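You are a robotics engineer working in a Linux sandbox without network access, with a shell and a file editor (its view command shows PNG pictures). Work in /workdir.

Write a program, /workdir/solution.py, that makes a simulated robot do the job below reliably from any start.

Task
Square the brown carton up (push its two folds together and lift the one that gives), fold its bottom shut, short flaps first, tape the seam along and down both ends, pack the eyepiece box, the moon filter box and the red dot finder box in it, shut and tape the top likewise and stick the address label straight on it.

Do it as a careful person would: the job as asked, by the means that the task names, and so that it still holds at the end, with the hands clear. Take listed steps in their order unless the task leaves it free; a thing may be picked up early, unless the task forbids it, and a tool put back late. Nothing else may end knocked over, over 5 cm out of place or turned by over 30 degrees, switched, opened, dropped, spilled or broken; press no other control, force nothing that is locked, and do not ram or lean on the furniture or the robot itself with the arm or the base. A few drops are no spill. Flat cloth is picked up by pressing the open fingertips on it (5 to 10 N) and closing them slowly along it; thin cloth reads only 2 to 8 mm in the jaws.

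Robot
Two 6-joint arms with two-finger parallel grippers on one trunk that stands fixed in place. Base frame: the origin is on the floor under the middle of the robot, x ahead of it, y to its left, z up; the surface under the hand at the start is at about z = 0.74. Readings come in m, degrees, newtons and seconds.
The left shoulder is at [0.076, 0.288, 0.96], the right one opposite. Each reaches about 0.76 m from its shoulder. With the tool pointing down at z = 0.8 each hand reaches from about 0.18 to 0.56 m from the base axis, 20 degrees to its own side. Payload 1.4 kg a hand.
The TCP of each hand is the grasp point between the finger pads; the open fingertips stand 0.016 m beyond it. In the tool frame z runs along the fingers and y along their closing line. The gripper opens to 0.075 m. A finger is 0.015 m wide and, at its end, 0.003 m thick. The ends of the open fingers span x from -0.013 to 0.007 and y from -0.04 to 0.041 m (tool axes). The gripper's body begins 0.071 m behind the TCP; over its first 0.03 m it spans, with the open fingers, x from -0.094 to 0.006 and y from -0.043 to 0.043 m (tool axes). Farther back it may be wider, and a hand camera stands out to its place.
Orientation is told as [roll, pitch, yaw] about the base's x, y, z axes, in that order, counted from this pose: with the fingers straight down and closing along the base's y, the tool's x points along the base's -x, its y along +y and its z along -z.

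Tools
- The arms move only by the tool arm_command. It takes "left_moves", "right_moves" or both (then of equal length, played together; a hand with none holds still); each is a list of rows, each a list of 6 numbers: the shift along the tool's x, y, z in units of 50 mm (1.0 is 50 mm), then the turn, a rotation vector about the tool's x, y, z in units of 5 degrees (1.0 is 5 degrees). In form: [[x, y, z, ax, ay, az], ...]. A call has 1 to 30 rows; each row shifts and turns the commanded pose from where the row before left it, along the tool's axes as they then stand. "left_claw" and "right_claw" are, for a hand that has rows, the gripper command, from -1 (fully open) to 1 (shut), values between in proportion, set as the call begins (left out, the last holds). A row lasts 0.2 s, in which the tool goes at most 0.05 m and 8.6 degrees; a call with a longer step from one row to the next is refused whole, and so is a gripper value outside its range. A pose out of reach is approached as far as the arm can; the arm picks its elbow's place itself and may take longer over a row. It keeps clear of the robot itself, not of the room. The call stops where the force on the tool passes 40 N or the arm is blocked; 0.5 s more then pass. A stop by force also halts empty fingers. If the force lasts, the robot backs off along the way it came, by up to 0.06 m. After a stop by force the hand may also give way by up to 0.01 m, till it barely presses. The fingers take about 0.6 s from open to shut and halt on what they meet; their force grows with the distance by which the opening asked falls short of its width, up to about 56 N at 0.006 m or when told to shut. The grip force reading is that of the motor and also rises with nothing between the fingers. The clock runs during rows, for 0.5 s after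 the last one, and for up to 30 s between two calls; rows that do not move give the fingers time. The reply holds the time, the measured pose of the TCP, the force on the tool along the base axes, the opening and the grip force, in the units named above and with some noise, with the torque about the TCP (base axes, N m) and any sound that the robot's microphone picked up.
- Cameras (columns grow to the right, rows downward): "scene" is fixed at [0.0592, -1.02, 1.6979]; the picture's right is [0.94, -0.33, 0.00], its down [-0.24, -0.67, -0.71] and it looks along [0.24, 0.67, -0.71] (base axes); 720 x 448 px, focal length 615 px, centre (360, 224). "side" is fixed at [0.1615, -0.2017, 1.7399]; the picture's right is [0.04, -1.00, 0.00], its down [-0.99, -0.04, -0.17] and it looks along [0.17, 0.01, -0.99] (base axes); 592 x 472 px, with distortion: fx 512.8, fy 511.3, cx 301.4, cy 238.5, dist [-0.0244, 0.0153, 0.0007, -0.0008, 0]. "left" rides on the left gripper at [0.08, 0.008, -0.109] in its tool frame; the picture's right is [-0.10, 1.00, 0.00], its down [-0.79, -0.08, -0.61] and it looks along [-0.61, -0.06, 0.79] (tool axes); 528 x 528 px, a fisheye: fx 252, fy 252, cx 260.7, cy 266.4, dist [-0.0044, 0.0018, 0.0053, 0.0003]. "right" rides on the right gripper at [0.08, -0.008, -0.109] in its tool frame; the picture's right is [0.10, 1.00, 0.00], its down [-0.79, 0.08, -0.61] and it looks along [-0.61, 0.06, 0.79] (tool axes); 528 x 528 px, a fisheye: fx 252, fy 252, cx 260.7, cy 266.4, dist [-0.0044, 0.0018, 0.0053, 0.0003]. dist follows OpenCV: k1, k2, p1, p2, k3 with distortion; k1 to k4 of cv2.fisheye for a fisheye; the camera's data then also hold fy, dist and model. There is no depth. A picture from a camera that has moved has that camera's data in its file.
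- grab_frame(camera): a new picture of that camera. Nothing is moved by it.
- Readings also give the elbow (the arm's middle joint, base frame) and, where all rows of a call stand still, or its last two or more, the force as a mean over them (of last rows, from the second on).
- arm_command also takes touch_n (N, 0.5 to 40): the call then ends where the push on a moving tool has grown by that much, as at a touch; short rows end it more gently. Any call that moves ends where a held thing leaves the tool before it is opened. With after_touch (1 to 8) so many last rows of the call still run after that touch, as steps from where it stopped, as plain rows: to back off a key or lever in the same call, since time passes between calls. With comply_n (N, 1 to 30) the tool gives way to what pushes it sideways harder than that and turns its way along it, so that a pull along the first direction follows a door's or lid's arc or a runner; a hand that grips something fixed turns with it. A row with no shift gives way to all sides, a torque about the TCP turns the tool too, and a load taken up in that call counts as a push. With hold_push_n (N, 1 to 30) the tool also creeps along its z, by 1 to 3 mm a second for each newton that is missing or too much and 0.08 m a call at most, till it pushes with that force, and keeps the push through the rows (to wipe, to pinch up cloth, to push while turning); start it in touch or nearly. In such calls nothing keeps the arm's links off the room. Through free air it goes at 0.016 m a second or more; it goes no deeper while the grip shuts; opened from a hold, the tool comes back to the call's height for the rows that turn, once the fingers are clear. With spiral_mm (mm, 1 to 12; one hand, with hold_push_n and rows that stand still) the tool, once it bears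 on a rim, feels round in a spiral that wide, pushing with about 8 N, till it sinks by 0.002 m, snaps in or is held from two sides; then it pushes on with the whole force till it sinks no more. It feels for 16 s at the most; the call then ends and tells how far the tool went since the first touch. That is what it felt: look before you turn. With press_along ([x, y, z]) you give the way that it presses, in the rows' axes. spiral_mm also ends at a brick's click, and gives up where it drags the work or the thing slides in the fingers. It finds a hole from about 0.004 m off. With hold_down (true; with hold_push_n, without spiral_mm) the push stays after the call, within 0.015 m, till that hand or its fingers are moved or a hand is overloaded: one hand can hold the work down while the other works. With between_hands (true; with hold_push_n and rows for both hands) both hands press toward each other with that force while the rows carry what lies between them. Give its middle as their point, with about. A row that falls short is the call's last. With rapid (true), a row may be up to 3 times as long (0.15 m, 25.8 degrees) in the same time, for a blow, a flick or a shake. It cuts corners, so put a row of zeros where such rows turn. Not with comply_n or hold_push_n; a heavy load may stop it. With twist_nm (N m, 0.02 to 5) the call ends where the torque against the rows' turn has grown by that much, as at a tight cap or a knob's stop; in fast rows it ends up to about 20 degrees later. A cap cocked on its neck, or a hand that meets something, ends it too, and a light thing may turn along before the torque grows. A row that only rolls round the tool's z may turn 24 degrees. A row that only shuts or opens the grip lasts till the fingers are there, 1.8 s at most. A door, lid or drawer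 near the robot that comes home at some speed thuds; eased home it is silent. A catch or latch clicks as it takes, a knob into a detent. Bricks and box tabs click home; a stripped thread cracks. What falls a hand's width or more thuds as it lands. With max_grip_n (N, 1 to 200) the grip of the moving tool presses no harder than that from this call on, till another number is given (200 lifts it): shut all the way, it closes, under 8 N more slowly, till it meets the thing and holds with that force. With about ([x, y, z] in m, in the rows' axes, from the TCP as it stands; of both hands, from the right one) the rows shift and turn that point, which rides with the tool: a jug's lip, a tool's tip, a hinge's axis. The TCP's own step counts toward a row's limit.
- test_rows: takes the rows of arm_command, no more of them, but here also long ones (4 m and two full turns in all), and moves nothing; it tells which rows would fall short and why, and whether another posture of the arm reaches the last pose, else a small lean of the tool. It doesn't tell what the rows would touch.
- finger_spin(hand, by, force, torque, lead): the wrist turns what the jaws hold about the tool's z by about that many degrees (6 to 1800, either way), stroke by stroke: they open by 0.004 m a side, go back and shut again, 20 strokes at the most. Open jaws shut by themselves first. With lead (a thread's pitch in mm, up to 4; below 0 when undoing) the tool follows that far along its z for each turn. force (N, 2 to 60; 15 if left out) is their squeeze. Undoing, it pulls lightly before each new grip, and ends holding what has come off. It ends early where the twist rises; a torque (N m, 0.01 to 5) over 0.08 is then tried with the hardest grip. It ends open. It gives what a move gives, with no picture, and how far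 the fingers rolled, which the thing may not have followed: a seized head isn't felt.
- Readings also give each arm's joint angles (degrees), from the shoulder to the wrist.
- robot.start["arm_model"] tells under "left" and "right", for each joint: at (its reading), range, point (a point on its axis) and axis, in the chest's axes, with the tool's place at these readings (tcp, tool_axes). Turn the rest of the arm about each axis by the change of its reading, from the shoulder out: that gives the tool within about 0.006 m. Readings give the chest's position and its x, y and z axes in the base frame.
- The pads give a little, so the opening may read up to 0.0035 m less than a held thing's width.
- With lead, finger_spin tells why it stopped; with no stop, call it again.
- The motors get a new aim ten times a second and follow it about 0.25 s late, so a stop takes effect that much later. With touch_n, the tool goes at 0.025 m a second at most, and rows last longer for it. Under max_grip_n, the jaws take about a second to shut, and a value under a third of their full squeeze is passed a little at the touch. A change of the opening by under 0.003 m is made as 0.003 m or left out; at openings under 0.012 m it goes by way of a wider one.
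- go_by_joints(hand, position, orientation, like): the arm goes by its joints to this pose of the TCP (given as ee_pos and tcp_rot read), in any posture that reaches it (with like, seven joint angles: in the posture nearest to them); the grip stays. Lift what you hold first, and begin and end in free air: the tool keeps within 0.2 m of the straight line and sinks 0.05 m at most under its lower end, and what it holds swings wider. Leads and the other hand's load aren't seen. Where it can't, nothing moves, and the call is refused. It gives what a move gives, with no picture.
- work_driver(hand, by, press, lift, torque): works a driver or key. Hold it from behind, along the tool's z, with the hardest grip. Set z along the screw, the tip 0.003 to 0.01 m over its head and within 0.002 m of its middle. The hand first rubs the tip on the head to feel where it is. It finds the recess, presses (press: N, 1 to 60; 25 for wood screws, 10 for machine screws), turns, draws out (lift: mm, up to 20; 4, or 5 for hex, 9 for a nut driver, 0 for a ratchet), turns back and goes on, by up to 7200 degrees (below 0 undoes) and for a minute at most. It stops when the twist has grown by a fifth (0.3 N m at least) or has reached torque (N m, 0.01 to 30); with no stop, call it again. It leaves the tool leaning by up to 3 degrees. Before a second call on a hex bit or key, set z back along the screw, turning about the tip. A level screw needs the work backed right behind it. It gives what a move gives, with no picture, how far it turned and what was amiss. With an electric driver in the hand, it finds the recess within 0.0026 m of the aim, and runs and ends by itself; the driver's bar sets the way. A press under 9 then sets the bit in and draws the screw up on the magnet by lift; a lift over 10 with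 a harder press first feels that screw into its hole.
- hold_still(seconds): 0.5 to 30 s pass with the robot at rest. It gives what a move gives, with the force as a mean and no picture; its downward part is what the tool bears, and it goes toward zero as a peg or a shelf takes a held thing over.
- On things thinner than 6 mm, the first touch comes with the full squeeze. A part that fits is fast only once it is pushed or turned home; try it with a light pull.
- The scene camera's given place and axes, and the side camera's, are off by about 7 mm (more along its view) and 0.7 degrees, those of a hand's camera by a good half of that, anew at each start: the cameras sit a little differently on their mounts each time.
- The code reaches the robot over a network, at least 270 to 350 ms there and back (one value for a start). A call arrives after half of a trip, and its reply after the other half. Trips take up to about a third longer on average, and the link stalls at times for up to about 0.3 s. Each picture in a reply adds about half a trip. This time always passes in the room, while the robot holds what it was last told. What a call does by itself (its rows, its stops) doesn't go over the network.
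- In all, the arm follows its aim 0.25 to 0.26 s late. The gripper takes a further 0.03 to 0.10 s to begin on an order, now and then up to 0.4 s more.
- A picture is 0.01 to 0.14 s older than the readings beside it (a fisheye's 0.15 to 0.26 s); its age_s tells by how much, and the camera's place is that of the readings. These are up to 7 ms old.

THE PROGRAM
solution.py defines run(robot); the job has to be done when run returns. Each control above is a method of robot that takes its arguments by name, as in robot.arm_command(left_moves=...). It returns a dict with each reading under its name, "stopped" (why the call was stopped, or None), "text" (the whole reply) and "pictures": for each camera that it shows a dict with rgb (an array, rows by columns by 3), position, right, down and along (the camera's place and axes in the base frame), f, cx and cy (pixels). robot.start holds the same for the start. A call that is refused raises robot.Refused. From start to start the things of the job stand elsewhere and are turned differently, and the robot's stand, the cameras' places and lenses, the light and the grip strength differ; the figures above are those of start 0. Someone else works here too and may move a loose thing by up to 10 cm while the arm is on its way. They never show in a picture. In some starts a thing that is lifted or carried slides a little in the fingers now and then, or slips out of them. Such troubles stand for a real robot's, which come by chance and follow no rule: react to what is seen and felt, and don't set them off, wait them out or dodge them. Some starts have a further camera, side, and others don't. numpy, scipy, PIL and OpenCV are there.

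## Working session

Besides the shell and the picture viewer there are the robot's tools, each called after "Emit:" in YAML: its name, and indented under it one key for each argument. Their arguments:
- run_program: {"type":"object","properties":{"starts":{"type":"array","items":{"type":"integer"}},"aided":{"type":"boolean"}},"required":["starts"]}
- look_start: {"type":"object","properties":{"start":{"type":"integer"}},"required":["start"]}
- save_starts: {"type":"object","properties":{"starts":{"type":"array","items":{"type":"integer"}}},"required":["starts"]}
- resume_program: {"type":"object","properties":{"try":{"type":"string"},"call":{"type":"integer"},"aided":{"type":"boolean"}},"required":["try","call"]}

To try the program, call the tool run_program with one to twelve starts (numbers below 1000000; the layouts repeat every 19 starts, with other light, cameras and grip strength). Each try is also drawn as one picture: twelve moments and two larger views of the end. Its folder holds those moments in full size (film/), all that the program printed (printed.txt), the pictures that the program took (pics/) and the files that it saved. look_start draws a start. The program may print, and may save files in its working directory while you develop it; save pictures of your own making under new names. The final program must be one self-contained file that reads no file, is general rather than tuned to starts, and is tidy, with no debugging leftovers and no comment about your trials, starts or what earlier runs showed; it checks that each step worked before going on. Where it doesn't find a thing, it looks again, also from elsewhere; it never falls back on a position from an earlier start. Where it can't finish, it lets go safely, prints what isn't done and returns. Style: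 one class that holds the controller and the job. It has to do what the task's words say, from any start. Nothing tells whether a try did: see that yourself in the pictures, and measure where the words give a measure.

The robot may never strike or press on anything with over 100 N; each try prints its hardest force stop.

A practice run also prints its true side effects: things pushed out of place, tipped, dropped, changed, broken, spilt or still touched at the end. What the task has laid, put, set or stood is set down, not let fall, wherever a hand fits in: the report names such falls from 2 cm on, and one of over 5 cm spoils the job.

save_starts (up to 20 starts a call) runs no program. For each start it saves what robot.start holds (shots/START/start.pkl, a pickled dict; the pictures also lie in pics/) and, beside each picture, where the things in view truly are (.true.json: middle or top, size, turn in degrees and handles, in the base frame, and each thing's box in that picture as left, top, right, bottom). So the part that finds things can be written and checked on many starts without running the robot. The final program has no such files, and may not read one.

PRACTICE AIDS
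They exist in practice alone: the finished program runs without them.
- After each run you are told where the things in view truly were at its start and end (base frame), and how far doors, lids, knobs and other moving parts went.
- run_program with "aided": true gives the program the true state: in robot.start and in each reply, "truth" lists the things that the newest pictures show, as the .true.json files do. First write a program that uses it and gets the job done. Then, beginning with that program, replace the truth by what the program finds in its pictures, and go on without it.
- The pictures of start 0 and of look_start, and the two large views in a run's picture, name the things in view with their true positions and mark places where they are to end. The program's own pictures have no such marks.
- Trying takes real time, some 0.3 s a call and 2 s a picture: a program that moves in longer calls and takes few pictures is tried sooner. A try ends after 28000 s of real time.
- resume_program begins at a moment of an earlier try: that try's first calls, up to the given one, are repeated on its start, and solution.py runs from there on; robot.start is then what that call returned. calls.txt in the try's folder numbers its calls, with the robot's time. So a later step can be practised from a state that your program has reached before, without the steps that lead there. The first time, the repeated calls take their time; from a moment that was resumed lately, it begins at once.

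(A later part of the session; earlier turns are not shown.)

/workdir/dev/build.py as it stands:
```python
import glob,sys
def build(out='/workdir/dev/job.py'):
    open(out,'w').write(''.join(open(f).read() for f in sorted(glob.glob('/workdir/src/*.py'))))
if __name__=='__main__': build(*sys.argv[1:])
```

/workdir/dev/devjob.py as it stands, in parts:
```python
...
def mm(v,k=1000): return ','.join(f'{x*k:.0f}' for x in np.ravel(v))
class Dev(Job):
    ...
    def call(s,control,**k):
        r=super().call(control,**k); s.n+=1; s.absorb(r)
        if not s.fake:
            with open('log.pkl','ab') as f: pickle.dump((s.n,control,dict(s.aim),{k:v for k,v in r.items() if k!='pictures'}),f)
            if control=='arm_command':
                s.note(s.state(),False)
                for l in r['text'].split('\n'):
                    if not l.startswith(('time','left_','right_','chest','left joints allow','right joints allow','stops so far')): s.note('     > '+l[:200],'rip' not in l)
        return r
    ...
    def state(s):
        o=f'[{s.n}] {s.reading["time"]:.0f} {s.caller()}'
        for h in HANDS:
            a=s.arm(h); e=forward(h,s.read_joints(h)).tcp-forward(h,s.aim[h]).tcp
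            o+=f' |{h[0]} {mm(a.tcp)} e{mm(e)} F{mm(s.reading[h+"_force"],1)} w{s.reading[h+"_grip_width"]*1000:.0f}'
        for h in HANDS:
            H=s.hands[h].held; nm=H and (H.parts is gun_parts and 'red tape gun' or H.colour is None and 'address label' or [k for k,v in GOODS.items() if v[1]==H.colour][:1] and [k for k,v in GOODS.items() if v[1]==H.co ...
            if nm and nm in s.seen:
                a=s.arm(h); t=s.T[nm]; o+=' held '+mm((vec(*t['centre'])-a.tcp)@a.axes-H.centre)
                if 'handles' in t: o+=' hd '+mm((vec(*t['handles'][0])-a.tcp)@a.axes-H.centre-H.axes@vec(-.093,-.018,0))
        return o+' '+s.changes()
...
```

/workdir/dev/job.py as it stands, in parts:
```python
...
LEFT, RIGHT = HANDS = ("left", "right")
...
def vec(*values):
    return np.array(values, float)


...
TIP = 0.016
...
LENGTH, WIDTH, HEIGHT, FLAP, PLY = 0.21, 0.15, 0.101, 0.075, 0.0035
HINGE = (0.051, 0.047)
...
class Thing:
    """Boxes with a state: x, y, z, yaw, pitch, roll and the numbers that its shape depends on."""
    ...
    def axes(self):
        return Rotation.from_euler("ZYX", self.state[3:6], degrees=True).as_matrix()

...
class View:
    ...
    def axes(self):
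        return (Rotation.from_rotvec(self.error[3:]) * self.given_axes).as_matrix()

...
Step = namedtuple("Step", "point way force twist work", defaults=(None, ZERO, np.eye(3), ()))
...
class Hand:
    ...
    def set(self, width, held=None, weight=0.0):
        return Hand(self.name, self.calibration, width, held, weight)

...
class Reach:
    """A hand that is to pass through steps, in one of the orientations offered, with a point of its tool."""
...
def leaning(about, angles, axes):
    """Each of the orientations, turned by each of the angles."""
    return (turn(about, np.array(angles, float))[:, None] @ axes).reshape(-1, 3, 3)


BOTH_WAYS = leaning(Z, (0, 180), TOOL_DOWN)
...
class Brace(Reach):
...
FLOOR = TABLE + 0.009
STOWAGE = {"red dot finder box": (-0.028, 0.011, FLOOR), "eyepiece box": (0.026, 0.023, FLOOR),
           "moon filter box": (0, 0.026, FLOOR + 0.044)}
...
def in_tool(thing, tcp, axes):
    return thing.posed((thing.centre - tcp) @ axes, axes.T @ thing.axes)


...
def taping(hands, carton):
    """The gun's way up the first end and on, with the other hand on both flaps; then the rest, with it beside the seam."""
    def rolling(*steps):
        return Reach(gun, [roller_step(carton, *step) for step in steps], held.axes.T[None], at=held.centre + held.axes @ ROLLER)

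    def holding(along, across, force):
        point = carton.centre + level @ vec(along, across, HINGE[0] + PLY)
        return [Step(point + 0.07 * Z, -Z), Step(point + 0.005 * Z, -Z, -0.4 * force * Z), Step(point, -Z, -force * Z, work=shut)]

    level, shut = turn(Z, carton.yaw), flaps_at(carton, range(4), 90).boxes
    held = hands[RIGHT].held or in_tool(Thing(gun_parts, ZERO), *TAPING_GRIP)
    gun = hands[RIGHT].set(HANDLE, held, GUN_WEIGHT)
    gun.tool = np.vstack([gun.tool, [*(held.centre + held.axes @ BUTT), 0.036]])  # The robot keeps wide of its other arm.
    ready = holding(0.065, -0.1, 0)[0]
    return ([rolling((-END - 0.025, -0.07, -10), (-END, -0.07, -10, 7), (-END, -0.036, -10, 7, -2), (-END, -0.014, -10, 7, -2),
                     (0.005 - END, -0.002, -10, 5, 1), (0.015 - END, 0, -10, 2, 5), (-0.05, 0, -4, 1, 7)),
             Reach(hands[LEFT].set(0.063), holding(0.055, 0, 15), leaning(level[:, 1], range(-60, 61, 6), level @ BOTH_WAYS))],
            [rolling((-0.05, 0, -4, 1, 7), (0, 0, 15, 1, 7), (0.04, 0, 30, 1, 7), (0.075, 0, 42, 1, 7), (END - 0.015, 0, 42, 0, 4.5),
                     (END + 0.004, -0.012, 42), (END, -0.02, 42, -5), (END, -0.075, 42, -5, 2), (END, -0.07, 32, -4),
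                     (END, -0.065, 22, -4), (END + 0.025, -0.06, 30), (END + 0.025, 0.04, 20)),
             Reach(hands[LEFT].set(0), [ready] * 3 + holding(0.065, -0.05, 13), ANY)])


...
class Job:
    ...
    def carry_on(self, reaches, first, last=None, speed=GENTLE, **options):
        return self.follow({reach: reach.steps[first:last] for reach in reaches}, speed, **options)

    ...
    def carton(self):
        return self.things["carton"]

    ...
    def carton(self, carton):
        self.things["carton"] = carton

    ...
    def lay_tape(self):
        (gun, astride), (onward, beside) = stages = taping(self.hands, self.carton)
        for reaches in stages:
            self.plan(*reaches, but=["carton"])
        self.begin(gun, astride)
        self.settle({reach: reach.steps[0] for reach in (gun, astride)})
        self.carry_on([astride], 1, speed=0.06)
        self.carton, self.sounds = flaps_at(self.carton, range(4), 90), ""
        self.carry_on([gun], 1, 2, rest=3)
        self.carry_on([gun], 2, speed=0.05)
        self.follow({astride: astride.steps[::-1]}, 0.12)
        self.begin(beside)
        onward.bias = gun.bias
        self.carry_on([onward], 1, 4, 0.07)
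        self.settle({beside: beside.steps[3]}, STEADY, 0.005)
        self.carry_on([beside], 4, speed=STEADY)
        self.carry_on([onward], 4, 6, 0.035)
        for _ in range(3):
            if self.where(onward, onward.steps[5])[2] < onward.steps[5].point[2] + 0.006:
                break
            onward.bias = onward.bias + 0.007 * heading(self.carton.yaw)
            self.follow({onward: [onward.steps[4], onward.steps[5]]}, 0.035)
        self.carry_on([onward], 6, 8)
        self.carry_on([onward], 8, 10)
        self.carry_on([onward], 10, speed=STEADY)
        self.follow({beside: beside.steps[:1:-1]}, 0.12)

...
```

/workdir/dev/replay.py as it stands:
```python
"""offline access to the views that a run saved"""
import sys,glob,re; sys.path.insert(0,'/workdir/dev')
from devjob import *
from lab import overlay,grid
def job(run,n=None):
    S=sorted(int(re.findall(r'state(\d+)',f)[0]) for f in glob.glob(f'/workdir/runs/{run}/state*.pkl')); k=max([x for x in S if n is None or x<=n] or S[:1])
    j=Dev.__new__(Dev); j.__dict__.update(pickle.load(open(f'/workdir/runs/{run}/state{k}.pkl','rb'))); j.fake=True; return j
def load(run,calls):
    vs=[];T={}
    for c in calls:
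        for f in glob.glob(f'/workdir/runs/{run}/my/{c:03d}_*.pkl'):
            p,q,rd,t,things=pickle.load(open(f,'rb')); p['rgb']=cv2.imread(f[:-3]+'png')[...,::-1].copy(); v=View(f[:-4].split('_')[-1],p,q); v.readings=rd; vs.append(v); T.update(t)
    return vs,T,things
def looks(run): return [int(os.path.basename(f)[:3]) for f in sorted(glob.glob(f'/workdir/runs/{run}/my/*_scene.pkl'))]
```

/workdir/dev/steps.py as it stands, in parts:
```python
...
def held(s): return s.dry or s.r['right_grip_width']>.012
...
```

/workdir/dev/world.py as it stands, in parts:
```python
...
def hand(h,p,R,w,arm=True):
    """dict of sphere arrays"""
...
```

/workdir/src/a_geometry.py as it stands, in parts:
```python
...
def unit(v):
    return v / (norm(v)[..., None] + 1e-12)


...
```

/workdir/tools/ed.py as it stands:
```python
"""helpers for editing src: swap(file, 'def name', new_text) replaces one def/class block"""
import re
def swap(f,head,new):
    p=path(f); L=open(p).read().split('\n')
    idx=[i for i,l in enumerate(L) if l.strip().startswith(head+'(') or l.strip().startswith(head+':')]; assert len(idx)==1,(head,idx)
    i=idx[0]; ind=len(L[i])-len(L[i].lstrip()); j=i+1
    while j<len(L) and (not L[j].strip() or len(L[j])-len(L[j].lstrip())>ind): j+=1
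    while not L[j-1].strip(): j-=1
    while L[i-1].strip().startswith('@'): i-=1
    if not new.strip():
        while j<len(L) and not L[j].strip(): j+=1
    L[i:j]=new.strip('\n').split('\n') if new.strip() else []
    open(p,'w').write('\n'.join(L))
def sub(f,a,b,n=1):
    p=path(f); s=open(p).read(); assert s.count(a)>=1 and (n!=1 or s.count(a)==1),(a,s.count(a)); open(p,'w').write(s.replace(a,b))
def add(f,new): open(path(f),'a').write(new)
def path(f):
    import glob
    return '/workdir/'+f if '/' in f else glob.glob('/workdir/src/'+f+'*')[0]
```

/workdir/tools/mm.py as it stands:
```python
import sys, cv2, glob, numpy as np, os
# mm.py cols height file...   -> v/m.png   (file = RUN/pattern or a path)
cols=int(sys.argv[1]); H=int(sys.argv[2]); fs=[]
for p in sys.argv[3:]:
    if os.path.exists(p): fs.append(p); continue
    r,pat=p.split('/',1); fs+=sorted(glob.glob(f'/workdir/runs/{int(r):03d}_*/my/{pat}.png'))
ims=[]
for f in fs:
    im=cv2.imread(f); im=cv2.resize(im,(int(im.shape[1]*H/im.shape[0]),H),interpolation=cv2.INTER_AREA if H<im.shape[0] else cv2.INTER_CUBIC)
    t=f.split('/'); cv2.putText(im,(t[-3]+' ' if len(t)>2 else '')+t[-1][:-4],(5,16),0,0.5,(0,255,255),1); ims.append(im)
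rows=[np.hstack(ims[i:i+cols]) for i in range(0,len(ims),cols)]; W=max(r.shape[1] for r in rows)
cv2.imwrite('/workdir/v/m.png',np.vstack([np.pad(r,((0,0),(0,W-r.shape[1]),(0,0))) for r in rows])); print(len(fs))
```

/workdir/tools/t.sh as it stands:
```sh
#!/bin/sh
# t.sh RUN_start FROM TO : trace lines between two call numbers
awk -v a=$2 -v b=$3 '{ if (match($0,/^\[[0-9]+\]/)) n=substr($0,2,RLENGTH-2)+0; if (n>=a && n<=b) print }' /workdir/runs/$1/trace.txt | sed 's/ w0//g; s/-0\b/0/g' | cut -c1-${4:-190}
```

View /workdir/runs/064_start4/film.png

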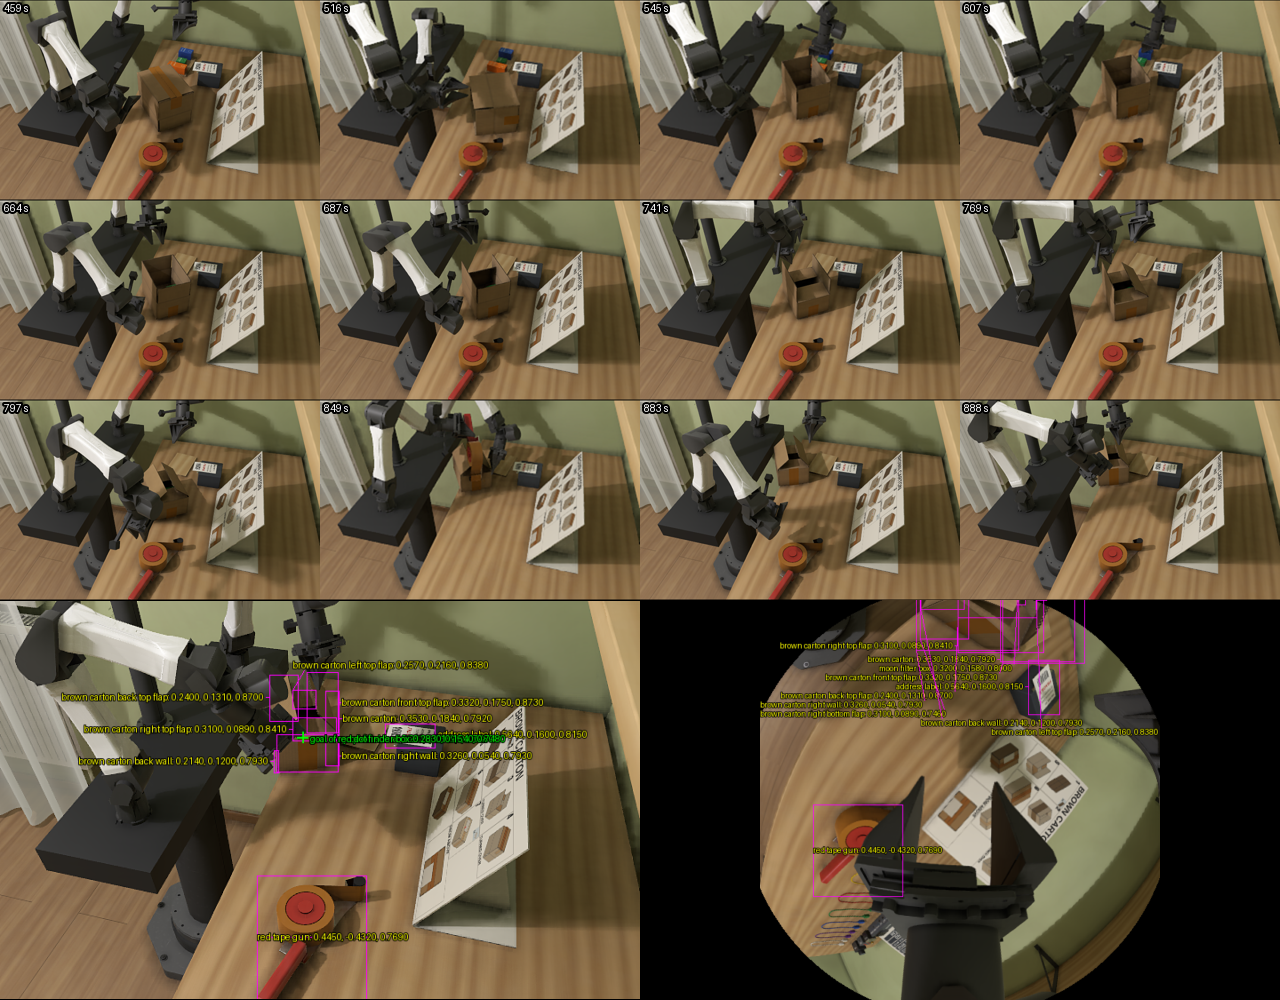

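```bash
cd /workdir; python - <<'E'
import sys,re; sys.path.insert(0,'/workdir/tools')
from ed import *
sub('e','''    def holding(along, across, force):
        point = carton.centre + level @ vec(along, across, HINGE[0] + PLY)
        return [Step(point + 0.07 * Z, -Z), Step(point + 0.005 * Z, -Z, -0.4 * force * Z), Step(point, -Z, -force * Z, work=shut)]
''','''    def holding(along, across, force, way=-Z):
        point = carton.centre + level @ vec(along, across, HINGE[0] + PLY)
        return [Step(point + 0.075 * Z, way), Step(point + 0.007 * Z, way, -0.5 * force * Z), Step(point, way, -force * Z, work=shut)]
''')
sub('e','''Reach(hands[LEFT].set(0.063), holding(0.055, 0, 15), leaning(level[:, 1], range(-60, 61, 6), level @ BOTH_WAYS))]''',
'''Reach(hands[LEFT].set(0.072), holding(0.055, 0, 15, None), leaning(level[:, 1], range(-60, 61, 6), level @ BOTH_WAYS),
                   at=vec(-0.003, 0, TIP + 0.003))]''')
sub('g','''        self.carry_on([astride], 1, speed=0.06)
''','''        self.carry_on([astride], 1, 2, 0.06)
        self.hands[LEFT] = astride.hand.set(0.054)
        self.carry_on([astride], 2)
''')
sub('e','(-0.028, 0.011, FLOOR), "eyepiece box": (0.026,','(-0.027, 0.011, FLOOR), "eyepiece box": (0.024,')
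E
python dev/build.py; echo "064_start4 446" > dev/resume.txt
```

```text
(no output)
```

Emit:
resume_program:
  try: "064_start4"
  call: 446
  aided: true

```text
start 4: the program ran to its end; ended at 963 s after 100 calls; force stops 0; side effects: none; picture: runs/065_start4/film.png
truly, at the start (base frame, m): brown carton middle [0.44, -0.12, 0.742], turned -90.0 degrees; eyepiece box middle [0.439, 0.325, 0.771], turned -99.0 degrees; brown carton inside top [0.395, -0.12, 0.818], turned -90.0 degrees; moon filter box middle [0.428, 0.256, 0.761], turned -99.0 degrees; red dot finder box middle [0.417, 0.187, 0.769], turned -99.0 degrees; address label middle [0.564, 0.16, 0.815], turned -90.0 degrees; brown carton left bottom flap middle [0.355, -0.09, 0.748], turned to 0.0 degrees (shut 90.0, open 0.0); brown carton front bottom flap middle [0.351, -0.12, 0.742], turned to 0.0 degrees (shut 90.0, open 0.0); goods board middle [0.428, 0.256, 0.744], turned -99.0 degrees; brown carton left wall middle [0.44, -0.09, 0.748], turned to 2.0 degrees (shut 90.0, open 0.0); brown carton back bottom flap middle [0.351, -0.27, 0.751], turned to 0.0 degrees (shut 90.0, open 0.0); brown carton right bottom flap middle [0.355, -0.3, 0.744], turned to -0.0 degrees (shut 90.0, open 0.0); brown carton back wall middle [0.44, -0.27, 0.751], turned to 178.0 degrees (shut 90.0, open 0.0); brown carton left top flap middle [0.525, -0.09, 0.748], turned to 0.0 degrees (shut 90.0, open 0.0); brown carton front top flap middle [0.529, -0.12, 0.742], turned to 0.0 degrees (shut 90.0, open 0.0); brown carton right wall middle [0.44, -0.3, 0.744], turned to 2.0 degrees (shut 90.0, open 0.0)
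truly, at the end (base frame, m): brown carton middle [0.399, 0.089, 0.792], turned -48.0 degrees; eyepiece box middle [0.365, 0.067, 0.765], turned 134.0 degrees; brown carton inside top [0.342, 0.037, 0.748], turned -48.0 degrees; moon filter box middle [0.375, 0.053, 0.8], turned 135.0 degrees; red dot finder box middle [0.384, 0.019, 0.767], turned 131.0 degrees; address label middle [0.564, 0.16, 0.815], turned -90.0 degrees; brown carton back top flap middle [0.316, 0.008, 0.843], turned to 90.1 degrees (shut 90.0, open 0.0); brown carton left top flap middle [0.298, 0.087, 0.838], turned to 91.6 degrees (shut 90.0, open 0.0); brown carton front top flap middle [0.371, 0.063, 0.843], turned to 90.3 degrees (shut 90.0, open 0.0); brown carton right top flap middle [0.389, -0.016, 0.839], turned to 90.0 degrees (shut 90.0, open 0.0); brown carton back wall middle [0.288, -0.018, 0.793], turned to 91.6 degrees (shut 90.0, open 0.0); brown carton left wall middle [0.271, 0.114, 0.793], turned to 88.4 degrees (shut 90.0, open 0.0); brown carton right wall middle [0.416, -0.043, 0.793], turned to 88.4 degrees (shut 90.0, open 0.0); brown carton back bottom flap middle [0.316, 0.008, 0.742], turned to 89.9 degrees (shut 90.0, open 0.0); brown carton left bottom flap middle [0.298, 0.087, 0.746], turned to 89.7 degrees (shut 90.0, open 0.0); brown carton right bottom flap middle [0.389, -0.016, 0.746], turned to 89.7 degrees (shut 90.0, open 0.0)
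truly, parts that move: brown carton left bottom flap turns from 90 (shut) to 0 (open) degrees: 0 at the start, 0 to 89.8 on the way, 89.7 at the end; brown carton front bottom flap turns from 90 (shut) to 0 (open) degrees: 0 at the start, 0 to 90.1 on the way, 89.9 at the end; brown carton left wall turns from 90 (shut) to 0 (open) degrees: 2 at the start, 2 to 88.5 on the way, 88.4 at the end; brown carton back bottom flap turns from 90 (shut) to 0 (open) degrees: 0 at the start, 0 to 89.9 on the way, 89.9 at the end; brown carton right bottom flap turns from 90 (shut) to 0 (open) degrees: -0 at the start, -0 to 89.8 on the way, 89.7 at the end; brown carton back wall turns from 90 (shut) to 0 (open) degrees: 178 at the start, 91.5 to 178 on the way, 91.6 at the end; brown carton left top flap turns from 90 (shut) to 0 (open) degrees: 0 at the start, 0 to 153 on the way, 91.6 at the end; brown carton front top flap turns from 90 (shut) to 0 (open) degrees: 0 at the start, 0 to 90.3 on the way, 90.3 at the end
  find 449 gun sc62 at 445,-430,769 y75 err 0,-0,0 y1.0
  stayed True 455 gun sc63 at 445,-430,769 y75 err 0,-0,0 y1.0
     > right hand out of reach, approached as far as the arm can: row 10 (row 10: the arm would meet the other arm; short by 0.015 m and 1.0 degrees)
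  480 put rinf/t9a-179c0
     > heard: snap
  track 491 sc57 at 402,-53,794 y121 err -3,0,2 y0.2 W92/88 fl 90,90,90,90 {'lB': 90, 'fB': 90, 'bB': 90, 'rB': 90, 'lT': 92, 'fT': 90, 'bT': 90, 'rT': 90} guess -0,2,0 y-0
== 491 tape2 t=882 cpu=4 wall=147
  find 494 feed sc84 at 559,161,815 y-90 err -5,1,0 y0.2
  494 label l8.6/t45a-90c180 r0.4/t27a-150c63
  track 546 sc53 at 340,34,794 y132 err -4,-1,2 y0.2 W92/88 fl 89,90,89,90 {'lB': 90, 'fB': 90, 'bB': 90, 'rB': 90, 'lT': 92, 'fT': 90, 'bT': 90, 'rT': 90} guess -62,87,0 y11
== 546 label t=962 cpu=9 wall=236
```

```bash
cd /workdir; tools/t.sh 065_start4 464 487 260 | sed 's/ e[-0-9,]*//g; s/ hd [-0-9,]*//; s/ w2[0-9]//; s/ \(eyepi\|moon \|red d\)=[-0-9,]*//g' | cut -c1-170; echo; tools/t.sh 065_start4 495 546 260 | sed 's/ e[-0-9,]*//g; s/ \(eyepi\|moon \|red d\)=[-0-9,]*//g' | cut -c1-170; ls runs/065_start4/my/*.png | xargs -n1 basename | tr '\n' ' '
```

```text
[464] 823 settle |l 368,-1,939 F3,-2,1 w72 |r 517,-233,974 F0,0,-4 held 0,-4,0 
[465] 824 settle |l 368,-1,939 F-1,0,-1 w72 |r 517,-231,974 F0,0,-5 held 0,-4,1 G=519,-244,922,122,90
[466] 826 lay_ta |l 364,6,876 F0,0,9 w72 |r 517,-231,974 F0,0,-4 held -1,-4,0 fT=70 bT=73
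[467] 828 lay_ta |l 363,7,862 F-1,0,13 w54 |r 517,-231,974 F0,-1,-4 held -1,-4,0 fT=89 bT=90 rT=90
[468] 832 lay_ta |l 362,7,862 F-1,1,15 w54 |r 499,-207,972 F5,-8,-4 held -3,-9,1 G=503,-222,922,126,89
     > heard: rip, snap, rip, snap, rip
[469] 836 lay_ta |l 362,8,861 F0,0,14 w54 |r 453,-132,1043 F1,0,4 held -2,-4,1 G=457,-148,994,145,88
     > heard: snap, rip, rip, rip
[470] 839 lay_ta |l 370,-1,944 F0,-1,-1 w54 |r 452,-131,1043 F1,2,3 held -2,-5,1 
  470 lay_ta l3.5/t63a85c124
[471] 841 travel |l 456,63,947 F-3,-1,0 |r 452,-131,1043 F1,-1,2 held -2,-4,1 
[472] 846 lay_ta |l 456,63,946 F-1,0,0 |r 310,101,1019 F0,-3,1 held 2,-5,3 G=334,58,994,-59,90
     > heard: rip, rip, rip
[473] 847 settle |l 413,36,946 F2,1,0 |r 309,101,1020 F0,-2,2 held 2,-5,3 
[474] 848 settle |l 413,37,941 F1,0,1 |r 309,102,1020 F0,-2,1 held 3,-5,3 
[475] 851 lay_ta |l 411,45,855 F0,2,14 |r 309,102,1020 F-1,-1,1 held 2,-4,4 
[476] 853 lay_ta |l 411,44,855 F0,1,13 |r 286,141,1014 F0,-3,-5 held 3,-2,5 G=311,99,987,-58,91
     > heard: rip
[477] 857 lay_ta |l 411,44,855 F0,0,13 |r 306,101,971 F-1,1,9 held -1,-6,3 G=326,52,965,-66,89
     > heard: rip
[478] 859 lay_ta |l 411,44,855 F0,2,14 |r 343,49,1022 F0,0,9 held 0,-7,2 G=361,4,997,-64,92
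     > heard: snap, rip
[479] 862 lay_ta |l 411,44,855 F0,1,14 |r 305,113,1045 F0,-1,-6 held 2,-1,2 G=322,80,1005,-59,90
     > right hand out of reach, approached as far as the arm can: row 10 (row 10: the arm would meet the other arm; short by 0.015 m and 1.0 degrees)
     > heard: rip
[480] 865 lay_ta |l 451,61,939 F-4,0,-1 |r 305,113,1044 F0,0,-5 held 2,-2,2 
  480 put rinf/t9a-179c0
[481] 871 travel |l 452,61,939 F-3,0,0 |r 453,-466,814 F0,0,-4 held 3,-2,4 G=450,-411,819,75,3
     > heard: snap
[483] 873 settle |l 452,61,939 F-1,0,0 |r 449,-481,823 F1,0,-4 held 5,-2,4 G=447,-424,825,75,1
[484] 874 put |l 452,61,939 F-2,0,0 |r 449,-482,777 F0,0,-3 held 6,-1,4 G=447,-424,780,75,1
[485] 876 set_do |l 452,61,939 F-2,0,0 |r 449,-484,767 F0,-1,1 held 6,-2,3 G=446,-426,770,75,1
[486] 878 grip |l 452,61,939 F-3,0,-1 |r 448,-485,766 F-1,0,0 w56 
[487] 879 set_do |l 453,61,939 F-2,0,0 |r 444,-481,821 F0,-2,0 w56 

[495] 889 travel |l 467,161,852 F1,0,1 w24 |r 329,-398,1029 F1,-1,0 w56 
[496] 890 settle |l 467,161,852 F0,1,0 w24 |r 329,-398,1029 F0,1,-1 w56 
[497] 891 settle |l 463,159,844 F0,-1,2 w24 |r 329,-398,1030 F1,0,-1 w56 
[498] 892 settle |l 462,161,841 F-1,0,0 w24 |r 329,-398,1030 F0,0,0 w56 
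[499] 894 settle |l 505,156,834 F-7,1,5 w24 |r 329,-398,1030 F0,0,0 w56 C=490,-23,792,-67,90yepi=450,-32,765,114,0
[500] 896 settle |l 505,156,833 F-10,1,10 w24 |r 329,-398,1030 F1,0,-1 w56 
[501] 896 settle |l 505,156,833 F-15,-1,17 w24 |r 329,-398,1030 F0,-2,-1 w56 
[504] 899 grip |l 498,157,824 F-16,-3,14 |r 329,-398,1030 F0,1,-1 w56 held 4,41,-18 
[507] 903 label |l 478,171,886 F1,-1,0 |r 329,-398,1031 F0,1,0 w56 held -11,8,41 
[510] 908 travel |l 365,-18,938 F-1,0,0 |r 329,-399,1031 F0,0,-1 w56 held 261,-126,-16 
[511] 908 settle |l 365,-19,938 F0,1,1 |r 329,-398,1031 F0,0,-1 w56 held 261,-126,-17 
[512] 910 settle |l 361,-24,955 F2,-1,-1 |r 329,-398,1031 F0,0,0 w56 held 266,-141,-6 
[513] 911 settle |l 362,-26,958 F0,1,-2 |r 329,-398,1031 F0,-1,-1 w56 held 266,-144,-5 
[517] 916 label |l 360,-19,878 F0,0,0 |r 329,-399,1031 F0,0,0 w56 held 267,-80,-54 
  520 label r1.0/t18a-90c121
[521] 920 travel |l 360,-18,878 F1,-1,1 |r 438,-74,894 F-3,-1,0 held 266,-79,-54 
[522] 923 label |l 360,-18,877 F-1,0,1 |r 413,-42,861 F3,-2,4 held 266,-79,-54 C=475,12,792,-68,90yepi=435,4,765,113,0
[526] 926 grip |l 360,-18,877 F1,0,0 w24 |r 413,-42,861 F4,-1,5 
[530] 929 label |l 338,15,882 F0,-2,0 w24 |r 413,-42,861 F3,-2,4 
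[534] 932 label |l 326,31,931 F-1,0,-1 w24 |r 413,-42,861 F2,-2,5 
  534 label l0.9/t36a-137c96
[535] 935 travel |l 329,399,1038 F0,-1,-2 w24 |r 413,-42,861 F4,-3,4 
[536] 942 label |l 329,399,1039 F0,-1,-1 w24 |r 458,-55,892 F2,0,-1 C=473,19,792,-70,90yepi=433,12,765,112,0
[537] 949 label |l 329,399,1040 F0,0,0 w24 |r 385,-61,860 F-1,1,5 C=453,63,792,-70,90yepi=413,56,765,112,0
[538] 955 label |l 329,399,1040 F1,0,-1 w24 |r 365,-7,893 F-1,-1,-1 C=399,89,792,-48,90yepi=365,67,765,134,0
[539] 958 travel |l 323,32,1009 F-1,1,-1 w24 |r 358,-240,915 F1,-1,0 
[543] 962 travel |l 271,-5,989 F1,1,1 w24 |r 341,-216,946 F1,-1,0 
  track 546 sc53 at 340,34,794 y132rr -4,-1,2 y0.2 W92/88 fl 89,90,89,90 {'lB': 90, 'fB': 90, 'bB': 90, 'rB': 90, 'lT': 92, 'fT': 90, 'bT': 90, 'rT': 90} guess -62,87,0 y
== 546 label t=962 cpu=9 wall=236
448_right.png 449_scene.png 454_right.png 455_scene.png 489_left.png 490_right.png 491_scene.png 493_left.png 494_scene.png 502_left.png 503_scene.png 505_left.png 506_scene.png 508_left.png 509_scene.png 514_left.png 515_right.png 516_scene.png 518_left.png 519_right.png 520_scene.png 523_left.png 524_right.png 525_scene.png 527_left.png 528_right.png 529_scene.png 531_left.png 532_right.png 533_scene.png 540_left.png 541_right.png 542_scene.png 544_left.png 545_right.png 546_scene.png 
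```

```bash
cd /workdir; python tools/mm.py 3 400 65/489_left 65/490_right 65/491_scene 65/493_left 65/502_left 65/503_scene
```

```text
6
```

View /workdir/v/m.png

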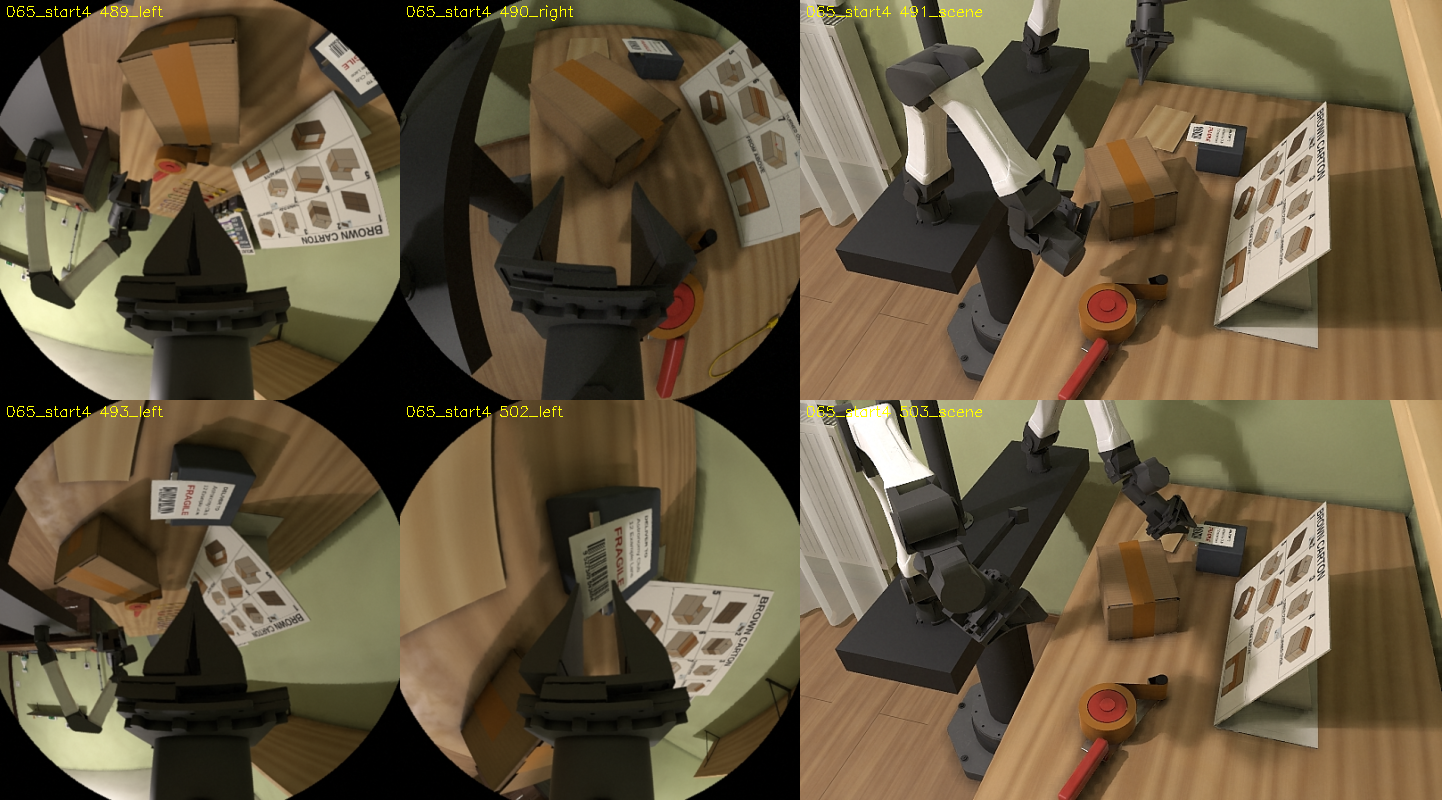

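```bash
cd /workdir; python - <<'E'
import cv2,numpy as np
R='runs/065_start4/my/'
def c(f,x0,y0,w,h,H=400):
    im=cv2.imread(R+f+'.png')[y0:y0+h,x0:x0+w]; return cv2.resize(im,(int(H*w/h),H),interpolation=cv2.INTER_CUBIC)
a=np.hstack([c('505_left',150,110,220,220),c('506_scene',370,90,130,110),c('508_left',150,90,240,220)])
b=np.hstack([c('503_scene',330,140,120,130),c('489_left',140,0,200,200),c('544_left',100,0,300,240)])
W=max(a.shape[1],b.shape[1]); p=lambda i:np.pad(i,((0,0),(0,W-i.shape[1]),(0,0)))
cv2.imwrite('v/m.png',np.vstack([p(a),p(b)]))
E
```

```text
(no output)
```

View /workdir/v/m.png

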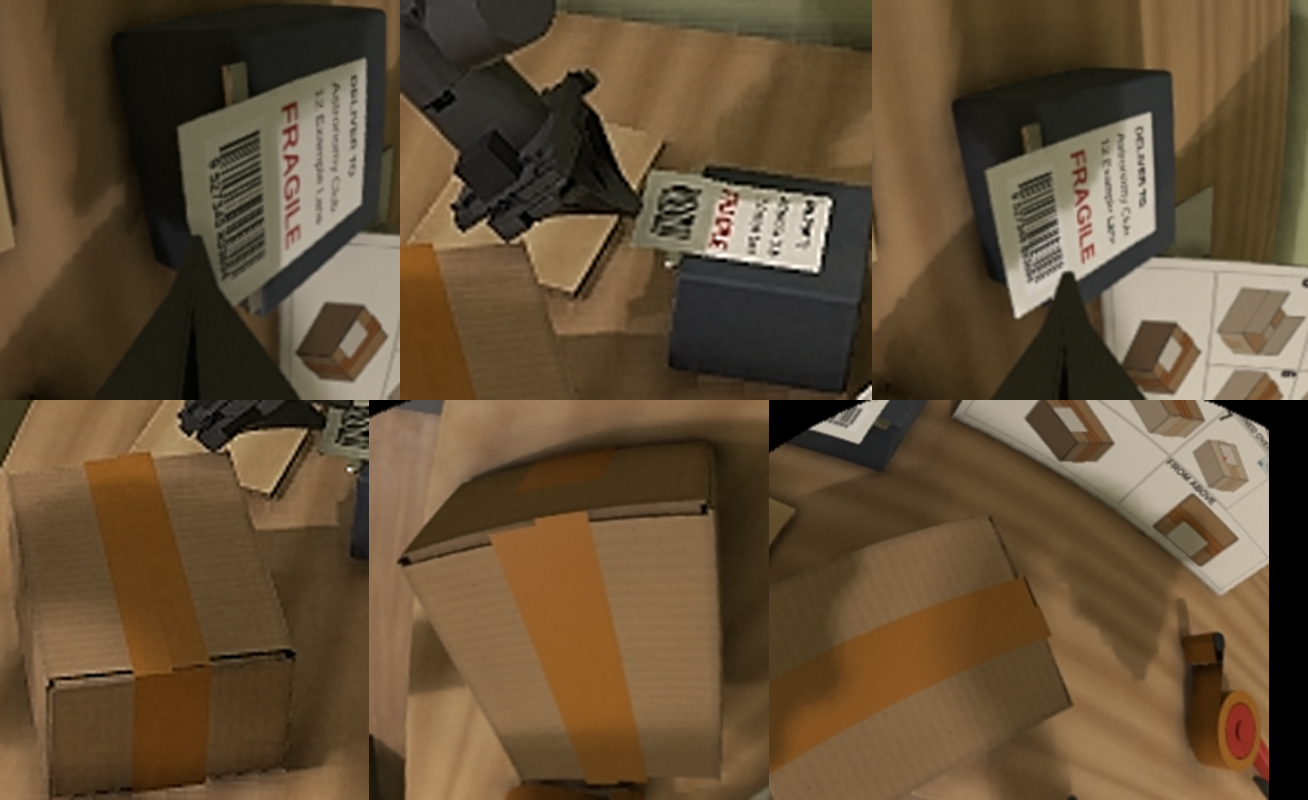

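```bash
cd /workdir; cat > dev/roller.py <<'E'
import sys; sys.path.insert(0,'/workdir/dev')
from replay import *
run=sys.argv[1]; a,b=map(int,sys.argv[2:4])
j=job(run,a); L=[]
f=open(f'/workdir/runs/{run}/log.pkl','rb')
while 1:
    try: L.append(pickle.load(f))
    except EOFError: break
T=dict(j.T); held=in_tool(Thing(gun_parts, ZERO), *TAPING_GRIP)
for n,c,aim,r in L:
    for t in r.get('truth') or []: T[t['name'].replace('brown carton ','')]=t
    if not a<=n<=b or c!='arm_command': continue
    j.reading=r; g=lambda k:vec(*T[k]['centre'])
    c=(g('brown carton')+g('back wall'))/2; x=unit((g('left wall')-g('right wall'))*(X+Y)); x*=np.sign(x[1]); A=np.column_stack([x,np.cross(Z,x),Z]); c[2]+=HINGE[0]+PLY
    arm=j.arm(RIGHT); G=arm.axes@held.axes; gc=g('red tape gun') if any(t['name']=='red tape gun' for t in r['truth']) else arm.tcp+arm.axes@held.centre
    v=A.T@G[:,0]; P=lambda p:mm((gc+G@p-c)@A)
    print(n,'roller',P(ROLLER),'blade',P(vec(.13,-.026,0)),'reel',P(REEL),'butt',P(BUTT),f'tilt {np.degrees(np.arctan2(-v[0],-v[2])):.0f}','F',mm((vec(*r['right_force'])+4.5*Z)@A,1),r.get('heard',''))
E
python dev/roller.py 065_start4 465 481; python dev/roller.py 060_start4 211 229
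```

```text
465 roller -150,2,-57 blade -175,2,-50 reel -226,3,37 butt -227,4,215 tilt -9 F -1,0,-0 
466 roller -150,2,-56 blade -175,2,-49 reel -226,3,38 butt -227,4,216 tilt -9 F -0,-1,1 
467 roller -150,1,-56 blade -176,1,-49 reel -226,2,38 butt -227,3,216 tilt -9 F -1,0,0 
468 roller -118,8,-54 blade -144,7,-47 reel -198,5,38 butt -206,4,216 tilt -11 F -9,-0,1 rip, snap, rip, snap, rip
469 roller -48,8,10 blade -72,7,20 reel -116,5,110 butt -103,3,288 tilt -5 F -1,-1,8 snap, rip, rip, rip
470 roller -48,8,10 blade -73,8,19 reel -116,6,110 butt -103,3,288 tilt -5 F 1,-2,8 
471 roller -47,9,10 blade -72,8,19 reel -115,6,110 butt -102,4,288 tilt -5 F -1,-1,7 
472 roller 75,-1,8 blade 65,-0,32 reel 100,1,127 butt 236,5,241 tilt 41 F -2,2,6 rip, rip, rip
473 roller 75,-1,8 blade 65,-0,32 reel 100,1,127 butt 236,5,241 tilt 41 F -2,1,6 
474 roller 75,-1,8 blade 65,-0,32 reel 100,1,127 butt 236,5,241 tilt 41 F -2,1,6 
475 roller 76,-1,8 blade 66,-1,32 reel 101,1,127 butt 237,5,241 tilt 41 F -1,1,5 
476 roller 119,-3,2 blade 109,-3,27 reel 146,-0,120 butt 285,4,232 tilt 42 F -2,1,-0 rip
477 roller 33,24,4 blade 31,24,31 reel 95,15,109 butt 260,-3,173 tilt 60 F 1,0,13 rip
478 roller 24,4,8 blade 12,7,31 reel 42,9,128 butt 170,2,251 tilt 38 F 0,0,13 snap, rip
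479 roller 143,-3,9 blade 126,-2,29 reel 132,-0,130 butt 231,3,278 tilt 25 F -0,1,-1 rip
480 roller 142,-1,9 blade 125,-1,29 reel 131,0,130 butt 230,3,278 tilt 25 F -0,-1,-0 
481 roller -269,12,-19 blade -259,37,-20 reel -297,130,-26 butt -436,240,-36 tilt -95 F -0,-0,0 snap
211 roller -148,-0,-58 blade -174,-0,-51 reel -227,-0,34 butt -233,-1,212 tilt -11 F -1,-2,1 
212 roller -148,1,-58 blade -174,1,-51 reel -226,1,34 butt -233,1,212 tilt -11 F -2,-2,1 
213 roller -118,8,-55 blade -144,8,-49 reel -199,7,35 butt -212,6,213 tilt -13 F -8,1,2 
214 roller -44,5,13 blade -69,4,22 reel -115,3,112 butt -107,1,290 tilt -6 F -1,-0,8 rip, rip, rip
215 roller -44,5,12 blade -69,4,21 reel -115,3,111 butt -107,1,289 tilt -6 F -2,-1,8 
216 roller -44,5,12 blade -69,4,21 reel -115,3,111 butt -107,1,289 tilt -6 F -2,0,7 
217 roller 74,1,10 blade 63,1,34 reel 97,1,129 butt 232,-1,245 tilt 41 F -1,2,7 rip, rip, rip
218 roller 74,1,10 blade 63,1,34 reel 97,1,129 butt 232,-1,245 tilt 41 F -0,1,7 
219 roller 74,1,10 blade 64,1,34 reel 97,1,129 butt 232,-1,245 tilt 41 F 0,2,6 
220 roller 108,3,10 blade 98,4,34 reel 134,4,128 butt 271,-2,242 tilt 42 F -3,3,-0 rip
221 roller 114,8,7 blade 104,10,32 reel 139,9,126 butt 275,-0,241 tilt 41 F -6,6,-2 rip
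222 roller 125,10,-3 blade 115,11,22 reel 150,8,116 butt 286,-1,230 tilt 41 F -5,5,-4 
223 roller 123,9,-66 blade 114,9,-41 reel 152,5,52 butt 292,-3,162 tilt 43 F 5,0,2 rip
224 roller 131,-2,-48 blade 113,-1,-29 reel 116,-0,72 butt 207,-1,225 tilt 22 F 5,-0,1 snap
225 roller 164,-3,55 blade 145,-2,74 reel 142,-1,175 butt 224,-0,332 tilt 19 F 0,-0,-0 
226 roller 163,-2,55 blade 144,-2,74 reel 141,-0,175 butt 223,0,332 tilt 19 F -0,-1,-1 
227 roller -211,31,-95 blade -198,54,-95 reel -221,152,-95 butt -343,281,-96 tilt -90 F -2,-1,1 
228 roller -211,31,-95 blade -198,54,-95 reel -221,152,-95 butt -343,281,-97 tilt -91 F -0,-1,2 
229 roller -216,32,-93 blade -202,55,-93 reel -226,153,-93 butt -348,283,-94 tilt -90 F 3,1,0 
```

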